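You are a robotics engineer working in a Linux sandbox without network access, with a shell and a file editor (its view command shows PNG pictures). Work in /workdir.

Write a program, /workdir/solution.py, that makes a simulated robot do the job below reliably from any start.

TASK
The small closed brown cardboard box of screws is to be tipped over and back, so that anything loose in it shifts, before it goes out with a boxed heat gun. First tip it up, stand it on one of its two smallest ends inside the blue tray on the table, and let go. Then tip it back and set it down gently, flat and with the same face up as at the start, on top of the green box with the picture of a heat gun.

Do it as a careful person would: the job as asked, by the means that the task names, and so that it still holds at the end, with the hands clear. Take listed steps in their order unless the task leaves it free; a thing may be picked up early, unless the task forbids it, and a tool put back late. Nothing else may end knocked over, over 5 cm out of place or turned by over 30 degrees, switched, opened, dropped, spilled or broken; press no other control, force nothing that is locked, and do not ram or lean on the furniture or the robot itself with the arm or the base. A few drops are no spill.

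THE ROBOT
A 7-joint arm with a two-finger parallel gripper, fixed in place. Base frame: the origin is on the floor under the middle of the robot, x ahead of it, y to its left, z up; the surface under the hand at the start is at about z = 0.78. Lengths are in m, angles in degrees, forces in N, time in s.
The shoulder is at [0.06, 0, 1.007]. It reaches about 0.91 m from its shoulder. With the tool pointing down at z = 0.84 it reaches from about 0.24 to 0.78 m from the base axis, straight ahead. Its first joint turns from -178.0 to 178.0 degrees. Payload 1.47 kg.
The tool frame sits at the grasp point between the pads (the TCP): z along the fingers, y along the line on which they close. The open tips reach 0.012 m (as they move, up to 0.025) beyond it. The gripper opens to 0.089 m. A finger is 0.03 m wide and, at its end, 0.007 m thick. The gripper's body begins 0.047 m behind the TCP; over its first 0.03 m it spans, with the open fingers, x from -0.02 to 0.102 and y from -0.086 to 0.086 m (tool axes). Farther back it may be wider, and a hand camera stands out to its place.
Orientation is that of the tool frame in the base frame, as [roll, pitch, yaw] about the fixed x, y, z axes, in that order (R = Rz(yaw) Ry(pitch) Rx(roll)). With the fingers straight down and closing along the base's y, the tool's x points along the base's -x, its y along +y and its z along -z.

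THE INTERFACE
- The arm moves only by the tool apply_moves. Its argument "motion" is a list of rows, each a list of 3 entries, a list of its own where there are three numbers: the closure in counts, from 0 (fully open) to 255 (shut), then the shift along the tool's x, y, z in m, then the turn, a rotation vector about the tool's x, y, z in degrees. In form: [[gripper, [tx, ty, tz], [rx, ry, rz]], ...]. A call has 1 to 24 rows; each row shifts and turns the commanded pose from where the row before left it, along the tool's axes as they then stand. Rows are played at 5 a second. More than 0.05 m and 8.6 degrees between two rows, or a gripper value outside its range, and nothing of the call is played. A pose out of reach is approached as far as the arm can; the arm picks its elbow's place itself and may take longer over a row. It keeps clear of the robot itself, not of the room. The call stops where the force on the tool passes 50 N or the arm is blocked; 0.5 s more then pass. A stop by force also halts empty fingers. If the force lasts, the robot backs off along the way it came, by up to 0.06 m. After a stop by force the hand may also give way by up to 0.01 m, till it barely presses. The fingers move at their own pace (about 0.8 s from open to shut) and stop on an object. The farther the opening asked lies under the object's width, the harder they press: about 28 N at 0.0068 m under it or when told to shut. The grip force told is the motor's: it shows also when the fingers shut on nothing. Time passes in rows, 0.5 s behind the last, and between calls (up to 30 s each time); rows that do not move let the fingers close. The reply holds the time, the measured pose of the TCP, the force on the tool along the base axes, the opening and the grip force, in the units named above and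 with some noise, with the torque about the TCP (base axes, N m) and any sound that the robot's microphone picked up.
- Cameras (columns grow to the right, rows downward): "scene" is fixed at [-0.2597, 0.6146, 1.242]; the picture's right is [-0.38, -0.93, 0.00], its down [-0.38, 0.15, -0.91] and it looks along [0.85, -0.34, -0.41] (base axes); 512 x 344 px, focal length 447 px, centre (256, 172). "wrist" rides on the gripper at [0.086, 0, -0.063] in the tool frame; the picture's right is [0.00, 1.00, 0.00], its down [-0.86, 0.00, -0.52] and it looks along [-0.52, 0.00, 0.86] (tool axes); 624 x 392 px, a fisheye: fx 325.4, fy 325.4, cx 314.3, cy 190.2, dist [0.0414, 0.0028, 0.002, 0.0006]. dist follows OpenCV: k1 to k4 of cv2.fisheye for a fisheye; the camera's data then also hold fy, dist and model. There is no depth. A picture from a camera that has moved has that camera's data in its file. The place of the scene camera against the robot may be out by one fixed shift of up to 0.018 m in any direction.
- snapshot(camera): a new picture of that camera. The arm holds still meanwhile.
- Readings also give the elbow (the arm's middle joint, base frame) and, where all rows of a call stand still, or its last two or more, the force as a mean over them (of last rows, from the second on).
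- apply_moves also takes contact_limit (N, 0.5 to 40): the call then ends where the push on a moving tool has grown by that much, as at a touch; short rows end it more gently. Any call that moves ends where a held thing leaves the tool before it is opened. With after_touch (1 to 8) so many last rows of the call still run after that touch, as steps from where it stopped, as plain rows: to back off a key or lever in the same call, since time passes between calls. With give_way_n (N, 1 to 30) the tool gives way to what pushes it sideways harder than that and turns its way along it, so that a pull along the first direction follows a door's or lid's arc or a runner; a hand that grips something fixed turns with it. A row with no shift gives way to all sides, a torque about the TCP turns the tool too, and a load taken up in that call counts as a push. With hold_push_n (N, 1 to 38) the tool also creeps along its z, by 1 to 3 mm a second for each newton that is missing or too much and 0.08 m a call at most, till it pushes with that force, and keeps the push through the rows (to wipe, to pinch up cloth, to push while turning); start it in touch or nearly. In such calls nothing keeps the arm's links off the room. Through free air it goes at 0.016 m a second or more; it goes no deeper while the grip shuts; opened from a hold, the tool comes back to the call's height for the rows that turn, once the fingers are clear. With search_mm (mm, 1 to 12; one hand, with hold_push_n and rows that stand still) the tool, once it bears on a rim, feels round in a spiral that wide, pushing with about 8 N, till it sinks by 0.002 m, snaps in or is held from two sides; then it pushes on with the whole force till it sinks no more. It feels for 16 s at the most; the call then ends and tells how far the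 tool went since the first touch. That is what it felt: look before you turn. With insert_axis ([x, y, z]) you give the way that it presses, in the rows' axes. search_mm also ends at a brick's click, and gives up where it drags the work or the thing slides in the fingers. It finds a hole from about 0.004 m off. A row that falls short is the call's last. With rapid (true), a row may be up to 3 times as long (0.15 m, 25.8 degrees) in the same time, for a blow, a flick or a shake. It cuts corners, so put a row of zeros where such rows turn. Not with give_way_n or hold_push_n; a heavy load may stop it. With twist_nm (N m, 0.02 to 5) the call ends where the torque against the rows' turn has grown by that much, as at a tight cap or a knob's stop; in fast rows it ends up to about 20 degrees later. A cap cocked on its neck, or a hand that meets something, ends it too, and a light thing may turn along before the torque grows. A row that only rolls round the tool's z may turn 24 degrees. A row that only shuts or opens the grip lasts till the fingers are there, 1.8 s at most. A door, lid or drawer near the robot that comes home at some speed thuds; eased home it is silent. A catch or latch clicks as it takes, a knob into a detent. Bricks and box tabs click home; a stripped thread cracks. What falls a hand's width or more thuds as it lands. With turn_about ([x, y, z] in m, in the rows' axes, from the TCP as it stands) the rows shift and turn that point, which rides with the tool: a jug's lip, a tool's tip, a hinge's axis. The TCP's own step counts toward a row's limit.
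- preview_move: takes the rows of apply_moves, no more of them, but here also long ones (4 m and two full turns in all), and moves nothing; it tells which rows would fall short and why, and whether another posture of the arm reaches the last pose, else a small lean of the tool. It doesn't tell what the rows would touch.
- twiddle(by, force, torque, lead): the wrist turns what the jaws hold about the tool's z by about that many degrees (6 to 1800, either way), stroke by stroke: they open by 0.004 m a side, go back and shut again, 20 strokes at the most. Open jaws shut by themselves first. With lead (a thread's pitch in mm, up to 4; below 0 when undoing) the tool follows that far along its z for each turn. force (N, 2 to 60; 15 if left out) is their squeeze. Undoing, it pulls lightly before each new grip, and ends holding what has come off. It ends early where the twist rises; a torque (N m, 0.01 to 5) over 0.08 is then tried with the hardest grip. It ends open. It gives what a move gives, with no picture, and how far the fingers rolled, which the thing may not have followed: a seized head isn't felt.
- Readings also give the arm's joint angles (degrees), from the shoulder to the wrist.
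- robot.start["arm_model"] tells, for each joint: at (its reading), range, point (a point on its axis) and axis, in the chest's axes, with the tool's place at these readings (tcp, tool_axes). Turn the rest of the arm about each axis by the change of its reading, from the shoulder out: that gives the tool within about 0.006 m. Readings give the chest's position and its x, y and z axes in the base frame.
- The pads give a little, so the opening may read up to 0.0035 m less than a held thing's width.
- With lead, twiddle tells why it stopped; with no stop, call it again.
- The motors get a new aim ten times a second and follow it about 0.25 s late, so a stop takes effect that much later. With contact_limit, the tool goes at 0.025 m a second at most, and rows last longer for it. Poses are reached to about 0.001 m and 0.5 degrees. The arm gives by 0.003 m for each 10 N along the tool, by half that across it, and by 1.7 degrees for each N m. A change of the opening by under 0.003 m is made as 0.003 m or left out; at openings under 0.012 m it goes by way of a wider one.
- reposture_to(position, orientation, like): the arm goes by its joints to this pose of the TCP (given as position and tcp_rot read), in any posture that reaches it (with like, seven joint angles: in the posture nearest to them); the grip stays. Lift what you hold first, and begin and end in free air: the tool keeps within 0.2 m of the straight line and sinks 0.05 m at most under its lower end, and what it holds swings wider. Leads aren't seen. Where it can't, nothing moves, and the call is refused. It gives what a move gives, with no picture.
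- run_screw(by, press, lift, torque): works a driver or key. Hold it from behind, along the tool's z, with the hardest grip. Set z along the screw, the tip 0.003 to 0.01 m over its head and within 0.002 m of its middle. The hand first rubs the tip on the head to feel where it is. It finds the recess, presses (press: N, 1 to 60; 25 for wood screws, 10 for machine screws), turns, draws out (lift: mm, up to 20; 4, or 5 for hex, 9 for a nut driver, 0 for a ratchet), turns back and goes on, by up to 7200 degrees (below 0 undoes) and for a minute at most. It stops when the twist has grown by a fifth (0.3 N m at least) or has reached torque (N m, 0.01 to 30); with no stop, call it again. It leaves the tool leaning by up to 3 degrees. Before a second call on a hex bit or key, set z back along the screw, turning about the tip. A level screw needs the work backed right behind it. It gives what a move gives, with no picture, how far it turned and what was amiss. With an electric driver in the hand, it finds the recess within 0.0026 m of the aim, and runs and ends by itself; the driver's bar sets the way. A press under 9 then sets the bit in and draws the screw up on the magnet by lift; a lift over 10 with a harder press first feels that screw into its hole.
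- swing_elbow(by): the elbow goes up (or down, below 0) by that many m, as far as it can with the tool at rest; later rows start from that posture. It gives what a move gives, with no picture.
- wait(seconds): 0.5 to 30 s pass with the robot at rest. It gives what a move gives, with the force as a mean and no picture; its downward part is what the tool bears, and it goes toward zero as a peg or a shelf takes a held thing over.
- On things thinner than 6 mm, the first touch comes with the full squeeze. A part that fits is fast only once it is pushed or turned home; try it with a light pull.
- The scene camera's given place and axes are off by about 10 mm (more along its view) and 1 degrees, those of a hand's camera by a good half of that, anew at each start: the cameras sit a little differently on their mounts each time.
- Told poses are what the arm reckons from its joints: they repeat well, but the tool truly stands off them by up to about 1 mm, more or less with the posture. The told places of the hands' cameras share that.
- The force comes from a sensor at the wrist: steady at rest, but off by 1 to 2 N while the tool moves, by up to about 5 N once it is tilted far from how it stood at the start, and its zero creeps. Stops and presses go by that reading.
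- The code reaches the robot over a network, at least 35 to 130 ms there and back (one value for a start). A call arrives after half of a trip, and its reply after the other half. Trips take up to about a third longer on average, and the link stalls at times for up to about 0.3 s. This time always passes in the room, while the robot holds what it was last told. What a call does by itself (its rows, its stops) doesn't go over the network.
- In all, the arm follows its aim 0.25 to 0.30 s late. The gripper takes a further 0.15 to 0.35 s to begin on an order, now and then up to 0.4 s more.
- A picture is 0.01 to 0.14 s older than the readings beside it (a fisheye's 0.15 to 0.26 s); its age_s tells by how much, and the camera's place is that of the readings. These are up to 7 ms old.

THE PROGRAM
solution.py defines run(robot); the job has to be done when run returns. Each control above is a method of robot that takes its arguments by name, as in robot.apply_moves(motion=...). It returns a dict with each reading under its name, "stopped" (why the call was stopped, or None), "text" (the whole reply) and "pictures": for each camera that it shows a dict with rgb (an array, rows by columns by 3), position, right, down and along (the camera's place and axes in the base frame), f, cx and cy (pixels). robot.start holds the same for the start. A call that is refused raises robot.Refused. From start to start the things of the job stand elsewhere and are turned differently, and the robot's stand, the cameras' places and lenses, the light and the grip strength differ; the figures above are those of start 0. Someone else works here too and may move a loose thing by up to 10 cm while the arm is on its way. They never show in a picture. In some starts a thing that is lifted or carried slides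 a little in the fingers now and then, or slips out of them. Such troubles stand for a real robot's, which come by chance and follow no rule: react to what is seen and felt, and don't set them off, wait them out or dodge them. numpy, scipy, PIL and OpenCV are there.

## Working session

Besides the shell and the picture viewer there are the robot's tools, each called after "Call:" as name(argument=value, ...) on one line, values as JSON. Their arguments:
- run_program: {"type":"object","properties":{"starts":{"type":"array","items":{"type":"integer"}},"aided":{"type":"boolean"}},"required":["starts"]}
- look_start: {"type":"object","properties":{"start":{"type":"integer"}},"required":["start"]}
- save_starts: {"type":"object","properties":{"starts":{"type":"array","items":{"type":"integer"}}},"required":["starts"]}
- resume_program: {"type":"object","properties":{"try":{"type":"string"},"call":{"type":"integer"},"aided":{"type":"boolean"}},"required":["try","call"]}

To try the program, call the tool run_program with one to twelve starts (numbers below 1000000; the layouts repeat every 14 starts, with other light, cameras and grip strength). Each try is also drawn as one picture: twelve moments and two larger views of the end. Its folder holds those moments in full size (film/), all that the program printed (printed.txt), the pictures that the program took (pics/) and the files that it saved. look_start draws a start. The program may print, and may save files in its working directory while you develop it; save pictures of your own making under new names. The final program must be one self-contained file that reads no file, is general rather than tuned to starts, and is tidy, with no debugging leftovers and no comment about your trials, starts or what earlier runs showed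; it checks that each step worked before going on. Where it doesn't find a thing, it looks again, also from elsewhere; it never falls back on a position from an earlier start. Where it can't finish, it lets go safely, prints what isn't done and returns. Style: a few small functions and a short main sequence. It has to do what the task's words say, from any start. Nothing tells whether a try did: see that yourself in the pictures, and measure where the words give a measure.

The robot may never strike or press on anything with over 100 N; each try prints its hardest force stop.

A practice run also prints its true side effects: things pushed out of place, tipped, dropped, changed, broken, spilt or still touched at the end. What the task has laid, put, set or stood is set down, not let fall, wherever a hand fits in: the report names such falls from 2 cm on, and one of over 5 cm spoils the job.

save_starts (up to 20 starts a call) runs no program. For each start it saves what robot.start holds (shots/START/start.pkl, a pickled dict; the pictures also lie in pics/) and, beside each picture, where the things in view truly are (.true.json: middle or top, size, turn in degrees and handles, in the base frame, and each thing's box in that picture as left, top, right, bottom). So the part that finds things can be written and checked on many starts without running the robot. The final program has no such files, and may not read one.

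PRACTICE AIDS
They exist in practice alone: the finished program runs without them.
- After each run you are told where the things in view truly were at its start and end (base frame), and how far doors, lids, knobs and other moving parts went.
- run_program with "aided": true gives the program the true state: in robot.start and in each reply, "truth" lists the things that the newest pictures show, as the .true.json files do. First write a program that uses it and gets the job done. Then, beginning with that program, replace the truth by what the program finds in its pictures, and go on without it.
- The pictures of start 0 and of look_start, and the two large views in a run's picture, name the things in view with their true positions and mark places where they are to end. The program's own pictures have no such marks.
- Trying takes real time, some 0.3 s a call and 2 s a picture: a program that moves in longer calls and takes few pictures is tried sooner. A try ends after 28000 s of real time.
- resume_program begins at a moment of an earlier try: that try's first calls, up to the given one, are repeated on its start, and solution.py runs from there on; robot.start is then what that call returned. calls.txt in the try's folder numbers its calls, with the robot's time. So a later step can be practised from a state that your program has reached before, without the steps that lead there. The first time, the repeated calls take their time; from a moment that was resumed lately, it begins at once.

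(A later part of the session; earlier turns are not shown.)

```bash
cd /workdir; ls; ls dev; wc -l dev/*.py; cat dev/a_head.py dev/b_see.py
```

```text
dev
pics
runs
shots
solution.py
start0
a_head.py
b_see.py
bench.pkl
build.sh
c_move.py
col.py
col2.py
core.py
d_job.py
debug.py
face.py
face2.py
geo.py
kin.py
list.py
o1.txt
old1
ov.py
plan_test.py
sheet.py
sheet2.py
sheet_scene.png
sheet_wrist.png
t1.py
t2.py
t3.py
t4.py
tr.sh
truth.py
v.png
vis.py
why.py
zoom.py
   118 dev/a_head.py
   187 dev/b_see.py
   339 dev/c_move.py
    18 dev/col.py
    25 dev/col2.py
  1045 dev/core.py
   401 dev/d_job.py
    55 dev/debug.py
    27 dev/face.py
    28 dev/face2.py
    31 dev/geo.py
    36 dev/kin.py
    12 dev/list.py
    17 dev/ov.py
    58 dev/plan_test.py
    19 dev/sheet.py
    17 dev/sheet2.py
    48 dev/t1.py
    60 dev/t2.py
    25 dev/t3.py
    15 dev/t4.py
    21 dev/truth.py
    49 dev/vis.py
    12 dev/why.py
    15 dev/zoom.py
  2678 total
"""Stand the screw box on end in the blue tray, then lay it flat on the heat gun box.

The hand takes the box aslant, so that a quarter turn about the jaws' axis tips it up or
back. Things are found by fitting their known shapes to their colours' outlines.
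A hand pose is [x, y, z, heading, tilt]: the jaws close level, the hand camera lies towards
the heading, and a positive tilt swings the fingers that way too.
"""
from collections import namedtuple
from itertools import product

import cv2
import numpy as np
from numpy.linalg import inv, norm
from scipy.optimize import least_squares
from scipy.spatial import cKDTree
from scipy.spatial.transform import Rotation

TABLE, TRAY_FLOOR, CARTON_TOP, TRAY_RIM = 0.78, 0.784, 0.86, 0.90
SHOULDER = np.array([0.06, 0.0])
SIZE = np.array([0.07, 0.10, 0.035])  # the screw box; its z is the face that starts on top
OPEN, SQUEEZE, DRAG_GAP = 0.089, 0.011, 0.03
LIFT, CARRY_HEIGHT, LOOK_HEIGHT = 0.02, 0.955, 1.08
UP = np.array([0.0, 0.0, 1.0])

# A shape is a list of blocks (middle, size); `proof` is how much of its outline must show.
Kind = namedtuple("Kind", "name colour shape proof")
BOX = Kind("screw box", "brown", [((0, 0, 0), SIZE)], 0.55)
TRAY = Kind("blue tray", "blue", [((0, 0, 0), (0.299, 0.199, 0.12)),
                                  ((0, 0, 0.055), (0.31, 0.21, 0.008))], 0.55)
CARTON = Kind("heat gun box", "green", [((0, 0, 0), (0.27, 0.22, 0.08))], 0.55)
TRAY_SOLID = ([((s * 0.1495, 0, 0), (0.011, 0.21, 0.12)) for s in (-1, 1)]
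              + [((0, s * 0.0995, 0), (0.31, 0.011, 0.12)) for s in (-1, 1)]
              + [((0, 0, -0.058), (0.3, 0.2, 0.004))])
# The heat gun box's lid in mm: surroundings, green field, lettering, the gun and its handle.
LID = [(-1, [(-150, -110), (150, -110), (150, 125), (-150, 125)]),
       (1, [(-133, -48), (133, 2), (133, 108), (-133, 108)]),
       (0, [(-122, 73), (-24, 73), (-24, 100), (-122, 100)]),
       (-1, [(-79, 14), (20, 14), (92, 26), (92, 42), (20, 51), (-79, 51)]),
       (-1, [(-53, 12), (-24, 12), (-43, -54), (-72, -54)])]
PIXEL = 1 / 325  # radians


class Trouble(Exception):
    """A step did not go as planned."""


# ---------------------------------------------------------------- geometry

def pose(shift=(0, 0, 0), turn=(0, 0, 0)):
    T = np.eye(4)
    T[:3, :3], T[:3, 3] = Rotation.from_rotvec(turn, degrees=True).as_matrix(), shift
    return T


def carry(T, points):
    return np.asarray(points) @ np.swapaxes(T[..., :3, :3], -1, -2) + T[..., None, :3, 3]


def slid(T, x, y, yaw, z=0.0):
    """T shifted, and turned on the level about its own middle."""
    return pose(T[:3, 3] + (x, y, z), yaw * UP) @ pose(-T[:3, 3]) @ T


def tool(w):
    """The tool frame of one hand pose or of many."""
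    w = np.asarray(w, float)
    h, t = np.radians(w[..., 3]), np.radians(w[..., 4])
    T = np.zeros(w.shape[:-1] + (4, 4))
    T[..., :3, 0] = np.stack([np.cos(h) * np.cos(t), np.sin(h) * np.cos(t), np.sin(t)], -1)
    T[..., :3, 1] = np.stack([np.sin(h), -np.cos(h), 0 * h], -1)
    T[..., :3, 2] = np.stack([np.cos(h) * np.sin(t), np.sin(h) * np.sin(t), -np.cos(t)], -1)
    T[..., :3, 3], T[..., 3, 3] = w[..., :3], 1
    return T


def raised(w, by):
    return np.asarray(w, float) + (0, 0, by, 0, 0)


def ahead(heading):
    return np.array([np.cos(np.radians(heading)), np.sin(np.radians(heading)), 0])


def bearing(v):
    return np.degrees(np.arctan2(v[..., 1], v[..., 0]))


def azimuth(p):
    return bearing(np.asarray(p)[..., :2] - SHOULDER)


def wrap(angle):
    return (angle + 180) % 360 - 180


def between(corners, shift=0.03, turn=7.0):
    """Hand poses in small steps along the corners, the first corner left out."""
    steps = []
    for a, b in zip(corners, corners[1:]):
        n = int(np.ceil(max(norm((b - a)[:3]) / shift, norm((b - a)[3:]) / turn)))
        steps += list(np.linspace(a, b, n + 1)[1:])
    return np.array(steps or corners[-1:])


def within(T, p, half):
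    return bool(np.all(abs(carry(inv(T), p)[..., :2]) < half))


def upward(box):
    """The box's own axis that points up."""
    axis = np.argmax(abs(box[2, :3]))
    return np.eye(3)[axis] * np.sign(box[2, axis])


def extent(axis):
    return np.abs(axis) @ SIZE


# ---------------------------------------------------------------- seeing

class View:
    """One picture, with its camera's frame and the ray of each pixel."""

    def __init__(self, picture, mount=np.eye(4), white=None):
        self.rgb = cv2.GaussianBlur(picture["rgb"].astype(np.float32), (0, 0), 0.8) + 4
        self.white = bench_colour(self.rgb) if white is None else white
        self.told = np.eye(4)
        self.told[:3] = np.transpose([picture[k] for k in ("right", "down", "along", "position")])
        self.camera = self.told @ mount
        self.centre = np.array([picture["cx"], picture["cy"]])
        self.focus = np.array([picture["f"], picture.get("fy", picture["f"])])
        self.angles = np.linspace(0, 1.4, 400)
        self.radii = np.tan(self.angles)
        if "dist" in picture:
            self.radii = self.angles * np.polyval([*picture["dist"][::-1], 1], self.angles ** 2)
        xy = (np.dstack(np.indices(self.rgb.shape[:2])[::-1]) - self.centre) / self.focus
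        radius = norm(xy, axis=2, keepdims=True) + 1e-9
        angle = np.interp(radius, self.radii, self.angles)
        self.rays = np.dstack([xy / radius * np.sin(angle), np.cos(angle)])
        self.clear = np.zeros(self.rgb.shape[:2], bool)  # the pixels that the hand leaves free
        self.clear[3:-3, 3:-3] = True
        self.on_tray = np.zeros_like(self.clear)  # where the tray is the background

    def beside(self, shape, T, pixels=5):
        return outside(shape, T, self.camera, self.rays) > pixels

    def mask(self, colour):
        r, g, b = np.moveaxis(self.rgb / self.white, -1, 0)
        red, blue = np.log(r / g), np.log(b / g)
        tests = {"blue": (blue > 0.3, blue - red > 0.4, b - g > 0.08),
                 "brown": (red > 0.1, blue < -0.17, red > -0.3 * blue, red < -1.3 * blue, r > 0.2),
                 "green": (red < -0.22, blue < -0.1, g > 0.5),
                 "grey": (abs(red) < 0.1, abs(blue) < 0.12, g > 0.5),
                 "black": (r < 0.4, g < 0.4, b < 0.4, blue < 0.2, red > -0.2)}[colour]
        found = np.all(tests, 0)
        if colour == "brown":  # the tray's shade takes the colour out of cardboard
            found |= self.on_tray & (blue - red < 0.25)
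        return cv2.morphologyEx(np.uint8(found), cv2.MORPH_OPEN, np.ones((3, 3), np.uint8))

    def on_level(self, rays, z):
        """Where the rays come down to that height."""
        rays = rays @ self.camera[:3, :3].T
        far = (z - self.camera[2, 3]) / np.minimum(rays[..., 2:], -1e-3)
        return self.camera[:3, 3] + far * rays

    def sample(self, layer, points):
        """A layer of the picture's size, read where a grid of points shows; 0 out of sight."""
        p = carry(inv(self.camera), points)
        off = norm(p[..., :2], axis=-1, keepdims=True) + 1e-9
        radius = np.interp(np.arctan2(off, p[..., 2:]), self.angles, self.radii)
        pixels = self.centre + self.focus * radius * p[..., :2] / off
        return cv2.remap(np.float32(layer * self.clear), np.float32(pixels), None, cv2.INTER_LINEAR)


def bench_colour(rgb):
    pixels = rgb[::3, ::3].reshape(-1, 3)
    grey = pixels[(np.ptp(np.log(pixels), axis=1) < 0.35) & (pixels.max(1) < 250)]
    if len(grey) < 50:
        return np.full(3, 128.0)
    return np.median(grey[grey[:, 1] >= 0.75 * np.percentile(grey[:, 1], 92)], 0)


def level_grid(middle, z, half, step):
    line = np.arange(-half, half + step / 2, step)
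    x, y = np.meshgrid(middle[0] + line, middle[1] + line)
    return np.dstack([x, y, np.full_like(x, z)])


def outside(shape, T, camera, rays):
    """By how many pixels each ray passes outside the shape's silhouette."""
    local = inv(T) @ camera
    nearest = np.ones(rays.shape[:-1])
    for middle, size in shape:
        eye, half, planes = local[:3, 3] - middle, np.array(size) / 2, []
        for (i, j), a, b in product(((0, 1), (1, 2), (2, 0)), (-1, 1), (-1, 1)):
            if (a * eye[i] > half[i]) != (b * eye[j] > half[j]):
                n = np.zeros(3)
                n[i], n[j] = b * half[j] - eye[j], eye[i] - a * half[i]
                planes.append(rays @ (n @ local[:3, :3] * np.sign(n @ eye) / norm(n)))
        nearest = np.minimum(nearest, np.max(planes, 0) if planes else -1)
    return nearest / PIXEL + 0.5


def border(mask):
    return mask > cv2.erode(mask, np.ones((3, 3), np.uint8))


def outline(view, mask):
    rays = view.rays[border(mask) & view.clear]
    return rays[::len(rays) // 300 + 1]


def patches(view, kind, T, pixels):
    """The patches of the kind's colour that lie for a good part on or near its shape at T."""
    count, labels = cv2.connectedComponents(view.mask(kind.colour))
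    area = np.bincount(labels.ravel())
    hits = np.bincount(labels[~view.beside(kind.shape, T, pixels)], minlength=count)
    keep = (hits > 0.3 * area) & (area > 60) & (np.arange(count) > 0)
    return keep[labels].astype(np.uint8)


def solve(misfit, leeway, scales=(12, 4, 1.2)):
    """Robust least squares from coarse to fine, with a weak pull towards zero."""
    x = np.zeros(len(leeway))
    for scale in scales:
        x = least_squares(lambda x: np.r_[misfit(x * leeway), 0.5 * x], x, loss="cauchy",
                          f_scale=scale, max_nfev=15, ftol=1e-4).x
    return x * leeway


def proof(view, kind, mask, T):
    """The share of the shape's visible outline along which the colour ends."""
    miss = outside(kind.shape, T, view.camera, view.rays[::2, ::2])
    clear = view.clear[::2, ::2]
    edge, ring = (abs(miss) < 1) & clear, (miss > 4) & (miss < 12) & clear
    if edge.sum() < 30 or not ring.any():
        return 0.0
    far = cv2.distanceTransform((~border(mask)).astype(np.uint8), cv2.DIST_L2, 3)[::2, ::2]
    return np.mean(np.exp(-(far[edge] / 3.5) ** 2)) - mask[::2, ::2][ring].mean()


def best(fits):
    return max(fits, key=lambda fit: fit[0], default=(0.0, None))


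def fit(view, kind, mask, T, leeway=(0.03, 0.03, 20), move=slid):
    """(proof, pose) after moving the shape from T onto the mask."""
    rays = outline(view, mask)
    x = solve(lambda x: outside(kind.shape, move(T, *x), view.camera, rays), leeway)
    return proof(view, kind, mask, move(T, *x)), move(T, *x)


def detect(view, kind, rests):
    """The best (proof, pose) in the view; rests(view, ray) tells how a thing there may lie."""
    count, labels, stats, _ = cv2.connectedComponentsWithStats(view.mask(kind.colour))
    broadest, fits = np.prod(sorted(kind.shape[0][1])[1:]), []
    for k in [k for k in range(1, count) if stats[k, 4] > 80]:
        for T in rests(view, view.rays[labels == k].mean(0)):
            area = stats[k, 4] * (PIXEL * norm(T[:3, 3] - view.camera[:3, 3])) ** 2
            if 0.1 < area / broadest < 4:
                fits += [fit(view, kind, np.uint8(labels == k), slid(T, 0, 0, yaw))
                         for yaw in range(0, 180, 36)]
    return best(fits)


def lid_pattern(yaw, step):
    """Where the heat gun box's lid is green (+) and where it and its surroundings are not (-)."""
    pattern = np.zeros((81, 81), np.float32)
    for value, corners in LID:
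        points = carry(pose(turn=yaw * UP), np.c_[corners, np.zeros(len(corners))] / 1000)
        cv2.fillPoly(pattern, [np.int32(np.round(points[:, :2] / step) + 40)], value)
    return np.float32(pattern / np.where(pattern > 0, (pattern > 0).sum(), (pattern < 0).sum()) / 2)


def detect_carton(view, step=0.005):
    """(proof, pose) of the heat gun box, known by the picture on its lid."""
    grid = level_grid(view.camera[:2, 3], CARTON_TOP, 0.6, step)
    green, fits = view.sample(2.0 * view.mask("green") - 1, grid), []
    for yaw in range(0, 360, 4):
        _, score, _, (i, j) = cv2.minMaxLoc(cv2.matchTemplate(green, lid_pattern(yaw, step), cv2.TM_CCORR))
        fits.append((score, pose(grid[j + 40, i + 40] - 0.04 * UP, yaw * UP)))
    return best(fits)


def calibrate(views, tray):
    """How the hand camera truly sits, and the tray's pose, from several views of the tray."""
    seen = [(view.told, outline(view, patches(view, TRAY, tray, 30))) for view in views]
    x = solve(lambda x: np.concatenate([
        outside(TRAY.shape, slid(tray, *x[6:]), told @ pose(x[:3], x[3:6]), rays)
        for told, rays in seen]), [0.004] * 3 + [0.25] * 3 + [0.03, 0.03, 20], (25, 12, 4, 1.5))
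    return pose(x[:3], x[3:6]), slid(tray, *x[6:])


def bench_frame(bare):
    """The bench as (frame, width), its x pointing away from the robot, from its bare points."""
    def profile(angle):
        return np.histogram(bare @ ahead(angle), 150, (0, 1.5))[0]
    middle = bearing(bare.mean(0))
    angle = max(middle + np.arange(-75.5, 76), key=lambda a: np.sum(
        np.diff(cv2.blur(np.float32(profile(a)), (1, 3)).ravel()) ** 2))
    counts = profile(angle)
    near, far = (np.flatnonzero(counts > 0.25 * counts.max())[[0, -1]] + (0, 1)) / 100
    return pose((near + far) / 2 * ahead(angle), angle * UP), far - near
```

```bash
cd /workdir; cat dev/c_move.py
```

```text
# ---------------------------------------------------------------- moving

class Arm:
    """The robot's readings, its motions, and a model of its joints."""

    def __init__(self, robot):
        self.robot = robot
        self.model = {key: np.array(value) for key, value in robot.start["arm_model"].items()}
        self.chest = np.array(robot.start["chest position"])
        self.w = self.behind = np.zeros(5)  # the hand's pose, and that shortly before a stop
        self.closure = 0
        self.read(robot.start)

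    def read(self, reply):
        _, pitch, yaw = reply["tcp_rot"]
        self.w = np.r_[reply["position"], self.w[3] + wrap(yaw - self.w[3]), -pitch]
        self.T = pose(reply["position"])
        self.T[:3, :3] = Rotation.from_euler("xyz", reply["tcp_rot"], degrees=True).as_matrix()
        self.q, self.gap = np.array(reply["joint angles"]), reply["finger_gap"]
        return reply["stopped"]

    def follow(self, steps, **limits):
        """Go through the hand poses; tells whether the last was reached without a stop."""
        steps = [*steps, steps[-1], steps[-1]]
        for part in np.array_split(steps, -(-len(steps) // 24)):
            frames, way = [self.T, *tool(part)], np.array([self.w, *part])
            rows = [[self.closure, d[:3, 3].tolist(),
                     Rotation.from_matrix(d[:3, :3]).as_rotvec(degrees=True).tolist()]
                    for d in inv(frames[:-1]) @ frames[1:]]
            stopped = self.read(self.robot.apply_moves(motion=rows, **limits))
            miss = norm((way - self.w) / (0.008, 0.008, 0.008, 1.5, 1.5), axis=1)
            self.behind = way[max(0, np.argmin(miss) - 2)]
            if stopped or miss[-1] > 1:
                return False
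        return True

    def grip(self, width):
        closure = int(round(255 * (1 - width / OPEN)))
        if closure != self.closure:
            self.read(self.robot.apply_moves(motion=[[closure, [0, 0, 0], [0, 0, 0]]] * 6))
        self.closure = closure

    def reposture(self, w):
        """Go to w by the joints, ending with the elbow up and the wrist untwisted."""
        plain = np.array([azimuth(w), 0, 0, 110, 0, 70 - w[4], azimuth(w) - w[3]])
        like = self.joints(plain, [w] * 8)[0][-1]
        reply = self.robot.reposture_to(position=w[:3].tolist(), like=like.tolist(),
                                        orientation=[180.0, -w[4], wrap(w[3])])
        self.w = w
        self.read(reply)

    def forward(self, q):
        """The tool's place and axes, and a point and the axis of each joint."""
        m = self.model
        turns = Rotation.from_rotvec(m["axis"] * (q - m["at"])[:, None], degrees=True).as_matrix()
        R, shift, points, axes = np.eye(3), self.chest, [], []
        for point, axis, turn in zip(m["point"], m["axis"], turns):
            points.append(R @ point + shift)
            axes.append(R @ axis)
            R = R @ turn
            shift = points[-1] - R @ point
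        return R @ m["tcp"] + shift, R @ m["tool_axes"].T, np.array(points), np.array(axes)

    def joints(self, q, steps):
        """The joint angles and joint places along the steps, and whether all are easy to reach."""
        angles, places, easy = [], [], True
        for T in tool(steps):
            for _ in range(3):
                p, R, points, axes = self.forward(q)
                miss = np.r_[T[:3, 3] - p, 0.3 * Rotation.from_matrix(T[:3, :3] @ R.T).as_rotvec()]
                J = np.hstack([np.cross(axes, p - points), 0.3 * axes])
                q = q + np.degrees(J @ np.linalg.solve(J.T @ J + 1e-4 * np.eye(6), miss))
            low, high = self.model["range"].T
            easy &= norm(miss) < 0.002 and q[3] > 38 and np.all((q > low + 8) & (q < high - 8))
            angles.append(q)
            places.append(points)
        return angles, np.array(places), easy


# ---------------------------------------------------------------- planning

def hand_balls(gap):
    """The fingers (first twelve), knuckles, body and camera as balls (x, y, z, radius)."""
    y = gap / 2
    fingers = [(x, s * (y + 0.004), z, 0.005)
               for s, x, z in product((-1, 1), (-0.011, 0.011), (0.012, -0.004, -0.02))]
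    sides = [(0, s * side, z, r) for s in (-1, 1) for side, z, r in (
        (y + 0.008, -0.032, 0.014), (y + 0.022, -0.048, 0.011), (y + 0.031, -0.064, 0.011),
        (0.062, -0.08, 0.012), (0.028, -0.073, 0.028), (0.018, -0.105, 0.038))]
    return np.array(fingers + sides + [
        (0, 0, -0.072, 0.027), (0.088, 0, -0.068, 0.021), (0.06, 0, -0.095, 0.012),
        (-0.042, 0, -0.105, 0.028), (0, 0, -0.14, 0.045), (0, 0, -0.18, 0.045),
        (0, 0, -0.22, 0.05), (0, 0, -0.26, 0.05)])


def clearance(cell, poses, hold=None, ground=0.0, gap=OPEN):
    """The free space round the hand and round its load at each pose.

    Fingers and load may come close to the given ground: only what stands on it counts."""
    frames, balls = tool(poses), hand_balls(gap)
    hand = carry(frames, balls[:, :3])
    hand[:, :12, 2] = np.maximum(hand[:, :12, 2], ground + 0.03)
    free = [(cell.distance(hand) - balls[:, 3]).min(1)]
    if hold is not None:
        load = carry(frames @ hold, np.array(list(product((-0.5, 0, 0.5), repeat=3))) * SIZE)
        load[..., 2] = np.maximum(load[..., 2], ground + 0.03)
        free.append(cell.distance(load).min(1))
    return np.transpose(free)


def ease(cell, poses, least, *how):
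    """A score for free space and an untwisted, unstrained arm; -inf under the least space."""
    free = clearance(cell, poses, *how).min(1)
    wrist = poses[:, :3] - 0.247 * tool(poses)[:, :3, 2]
    stretch = norm(wrist - (*SHOULDER, 1.007), axis=1)
    return (np.where(free < least, -np.inf, np.minimum(free, 0.025))
            - 3e-5 * abs(poses[:, 3] - azimuth(poses))
            - 0.1 * np.maximum(0, np.maximum(stretch - 0.58, 0.33 - stretch)))


def ranked(scores):
    return [i for i in np.argsort(-scores) if np.isfinite(scores[i])]


def check_way(cell, q, corners, margin, *how):
    """The way as (corners, joints at its end), if the arm can go it with the margin kept.

    Where the way's ends have less room than the margin, that much will do."""
    free = clearance(cell, np.array([corners[0], *between(corners, 0.012, 4)]), *how)
    if np.any(free < np.minimum(margin, np.minimum(free[0], np.maximum(free[-1], 0.004)) - 0.003)):
        return None
    angles, places, easy = cell.arm.joints(q, between(corners))
    if easy and cell.distance(np.linspace(places[:, 3], places[:, 5], 6)).min() > 0.065:
        return Way(np.array(corners), angles[-1])
    return None


def first(ways):
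    return next(filter(None, ways), None)


def route(cell, start, q, goal, hold=None, heights=(0, CARRY_HEIGHT, 1.01, 1.07)):
    """The lowest free way between two hand poses, or None."""
    rises = dict.fromkeys((max(0, z * a - start[2]), max(0, z * b - goal[2]))
                          for z in heights for a, b in ((1, 1), (1, 0), (0, 1)))
    return first(check_way(cell, q, [start, raised(start, a), raised(goal, b), goal], 0.015, hold)
                 for a, b in rises)


def hover(cell, w):
    """The pose over w at which the fingers are clear of the box and of the tray's rim."""
    return raised(w, max(0.07, TRAY_RIM + 0.04 - w[2]) if place_at(cell, w[:3]) is IN_TRAY else 0.07)


def reach(cell, w, gap):
    """The empty hand's way to over w, with the joints that it then has down at w, or None."""
    way = route(cell, cell.arm.w, cell.arm.q, hover(cell, w))
    down = way and check_way(cell, way.q, [hover(cell, w), w], 0, None, place_at(cell, w[:3]).height, gap)
    return down and Way(way.corners, down.q)


def carried(poses, tilt):
    """The poses taken up to carrying height and tilt."""
    poses = np.array(poses)
    poses[..., 2], poses[..., 4] = np.maximum(CARRY_HEIGHT, poses[..., 2] + LIFT), tilt
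    return poses


def lifts(w, tilt):
    """Ways from a resting pose up to carrying height and tilt; first those that tip lowest."""
    for half_way in np.linspace(tilt, w[4], 7 if abs(tilt - w[4]) > 10 else 1):
        low = raised(w, LIFT)
        yield np.array([low, [*low[:4], half_way], carried(w, half_way), carried(w, tilt)])


def plan_lift(cell, w, q, hold, grasp):
    ground = place_at(cell, w[:3]).height
    return first(check_way(cell, q, corners, 0.008, hold, ground, grasp.width)
                 for corners in lifts(w, grasp.carry_tilt))


def grasps(up, goal):
    """The ways to hold a box that has `up` upwards, so that it can be set down as the goal asks."""
    found = []
    for front, tilt in product(np.vstack([np.eye(3), -np.eye(3)]), np.arange(-60, 61, 7.5)):
        width = extent(np.cross(front, up))
        for new_tilt, new_up in ((tilt, up), (tilt - 90, -front), (tilt + 90, front)):
            if 0 < width < OPEN and abs(new_tilt) <= 60 and tuple(new_up) in goal.ups:
                spot = np.zeros(3)
                for axis, lean in {tuple(up): tilt, tuple(new_up): new_tilt}.items():
                    half, lean = extent(axis) / 2, np.radians(lean)
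                    fingertips = 0.018 * np.cos(lean) + 0.015 * abs(np.sin(lean)) + 0.005
                    spot += np.array(axis) * max(half - 0.022, fingertips - half)
                carry_tilt = tilt if extent(up) <= extent(new_up) else new_tilt
                cost = 1e-4 * abs(tilt + new_tilt - 15) + 0.002 * (carry_tilt < 0)
                found.append(Grasp(front, spot, tilt, carry_tilt, new_up, width, cost))
    return found


def opening(grasp):
    return min(OPEN, grasp.width + 0.02)


def grasp_poses(boxes, grasp):
    p = carry(boxes, grasp.spot)[:, 0]
    twist = wrap(bearing(boxes[:, :3, :3] @ grasp.front) - azimuth(p))
    return np.c_[p, azimuth(p) + twist, np.full(len(p), grasp.tilt)]


def stop_ease(cell, poses, grasp, least, hold=None):
    """The ease of poses at which the box is taken or set down, and of carrying it over them."""
    ground = place_at(cell, poses[:, :3].mean(0)).height
    return (ease(cell, poses, least, hold, ground, opening(grasp)) - grasp.cost
            + 0.5 * ease(cell, carried(poses, grasp.carry_tilt), 0.01, None, 0, grasp.width))


def ease_of_taking(cell, boxes, goal):
    """How well a box at each of these poses could be taken for the goal."""
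    return np.max([stop_ease(cell, grasp_poses(boxes, grasp), grasp, 0.004)
                   for grasp in grasps(upward(boxes[0]), goal)], 0)


def set_down_poses(hold, up, spots, heading):
    """The hand poses that rest the held box with `up` upwards on each spot."""
    x, _, z = hold[:3, :3] @ up
    poses = np.zeros((len(spots), 5))
    poses[:, 3:] = heading, np.degrees(np.arctan2(x, -z))
    poses[:, :3] = spots + extent(up) / 2 * UP - (tool(poses) @ hold)[:, :3, 3]
    return poses


def placings(cell, goal, hold, grasp):
    """Hand poses that set the box down at the goal, one for each heading, best first."""
    spots, costs = goal.spots(cell)
    found = []
    for twist in np.arange(-165, 166, 15) if len(spots) else []:
        poses = set_down_poses(hold, grasp.up, spots, azimuth(spots.mean(0)) + twist)
        scores = stop_ease(cell, poses, grasp, 0.004, hold) - costs
        good = ranked(scores)[:25]
        if good and goal is IN_TRAY:
            scores[good] += ease_of_taking(cell, tool(poses[good]) @ hold, ON_CARTON)
        found += [(scores[good[i]], poses[good[i]]) for i in ranked(scores[good])[:1]]
    return [w for _, w in sorted(found, key=lambda f: -f[0])]


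def plan_set_down(cell, start, q, goal, hold, grasp):
    """(the way to over the goal, the way down from there), or None."""
    for heights, w in product(([0], [1.01, 1.07]), placings(cell, goal, hold, grasp)[:10]):
        over = route(cell, start, q, carried(w, start[4]), hold, heights)
        down = over and first(check_way(cell, over.q, corners[::-1], 0.008, hold, goal.height, grasp.width)
                              for corners in lifts(w, start[4]))
        if down:
            return over, down
    return None


def plan_transfer(cell, box, goal, least):
    """A grasp with which the box can be taken and set down at the goal, or None."""
    choices = grasps(upward(box), goal)
    poses = [grasp_poses(box[None], grasp) for grasp in choices]
    for i in ranked(np.hstack([stop_ease(cell, w, grasp, least) for w, grasp in zip(poses, choices)]))[:6]:
        w = poses[i][0]
        hold = inv(tool(w)) @ box
        way = reach(cell, w, opening(choices[i]))
        lift = way and plan_lift(cell, w, way.q, hold, choices[i])
        if lift and plan_set_down(cell, lift.corners[-1], lift.q, goal, hold, choices[i]):
            return choices[i]
    return None


def plan_press(cell, shift, turn):
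    """The way of the fingertips that shift the flat box and then turn it, or None."""
    top = cell.box[:3, 3] + SIZE[2] / 2 * UP
    ways = []
    for twist, tilt in product(range(-150, 151, 30), (0, 15, 30)):
        corners = np.array([[*p, azimuth(top) + twist + yaw, tilt]
                            for p, yaw in ((top, 0), (top + shift, 0), (top + shift, turn))])
        corners[:, :3] -= 0.024 * tool(corners)[:, :3, 2]
        ways.append(corners)
    scores = ease(cell, np.vstack(ways), 0.004, None, top[2], DRAG_GAP).reshape(-1, 3).min(1)
    for i in ranked(scores - 1e-4 * np.array(ways)[:, 0, 4])[:4]:
        way = reach(cell, ways[i][0], DRAG_GAP)
        hold = inv(tool(ways[i][0])) @ cell.box
        if way and check_way(cell, way.q, ways[i], 0.006, hold, top[2] - SIZE[2], DRAG_GAP):
            return way, ways[i]
    return None


def plan_drag(cell, goal):
    """How to draw the flat box to where it is easy to take for the goal, or None."""
    spots, costs = place_at(cell, cell.box[:3, 3]).spots(cell)
    shifts = (spots - cell.box[:3, 3]) * (1, 1, 0)
    found = []
    for turn in range(-90, 91, 15) if len(spots) else []:
        boxes = np.array([slid(cell.box, 0, 0, turn)] * len(spots))
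        boxes[:, :3, 3] += shifts
        scores = ease_of_taking(cell, boxes, goal) - costs - 2e-5 * abs(turn)
        found += [(scores[i], shifts[i], turn, boxes[i]) for i in ranked(scores)[:12:4]]
    for _, shift, turn, box in sorted(found, key=lambda f: -f[0])[:20]:
        press = plan_press(cell, shift, turn)
        if press and plan_transfer(cell, box, goal, 0.004):
            return press
    return None


def tray_spots(cell):
    local = np.array(list(product(np.arange(-0.075, 0.076, 0.015), np.arange(-0.05, 0.051, 0.01),
                                  [TRAY_FLOOR - cell.tray[2, 3]])))
    return carry(cell.tray, local), 0.03 * norm(local[:, :2], axis=1)


def carton_spots(cell):
    local = np.array(list(product((-0.02, 0, 0.02), (-0.015, 0, 0.015), [0.04])))
    return carry(cell.carton, local), 0.1 * norm(local[:, :2], axis=1)


def bench_spots(cell):
    room = cv2.distanceTransform(np.uint8(cell.bare), cv2.DIST_L2, 5)[::2, ::2] * 0.01
    grid = cell.grid[::2, ::2]
    far = norm(grid[..., :2] - cell.box[:2, 3], axis=2)
    good = (room > 0.06) & (far < 0.22)
    return grid[good], 0.04 * far[good] + 0.1 * np.maximum(0, 0.12 - room[good])


Way = namedtuple("Way", "corners q")
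# `front` (to the heading), `spot` (the TCP) and `up` (when set down) are in the box's frame.
Grasp = namedtuple("Grasp", "front spot tilt carry_tilt up width cost")
Place = namedtuple("Place", "height spots ups")
IN_TRAY = Place(TRAY_FLOOR, tray_spots, ((0, 1, 0), (0, -1, 0)))
ON_CARTON = Place(CARTON_TOP, carton_spots, ((0, 0, 1),))
ON_BENCH = Place(TABLE, bench_spots, ())


def place_at(cell, p):
    if within(cell.tray, p, (0.15, 0.1)):
        return IN_TRAY
    return ON_CARTON if within(cell.carton, p, (0.135, 0.11)) else ON_BENCH
```

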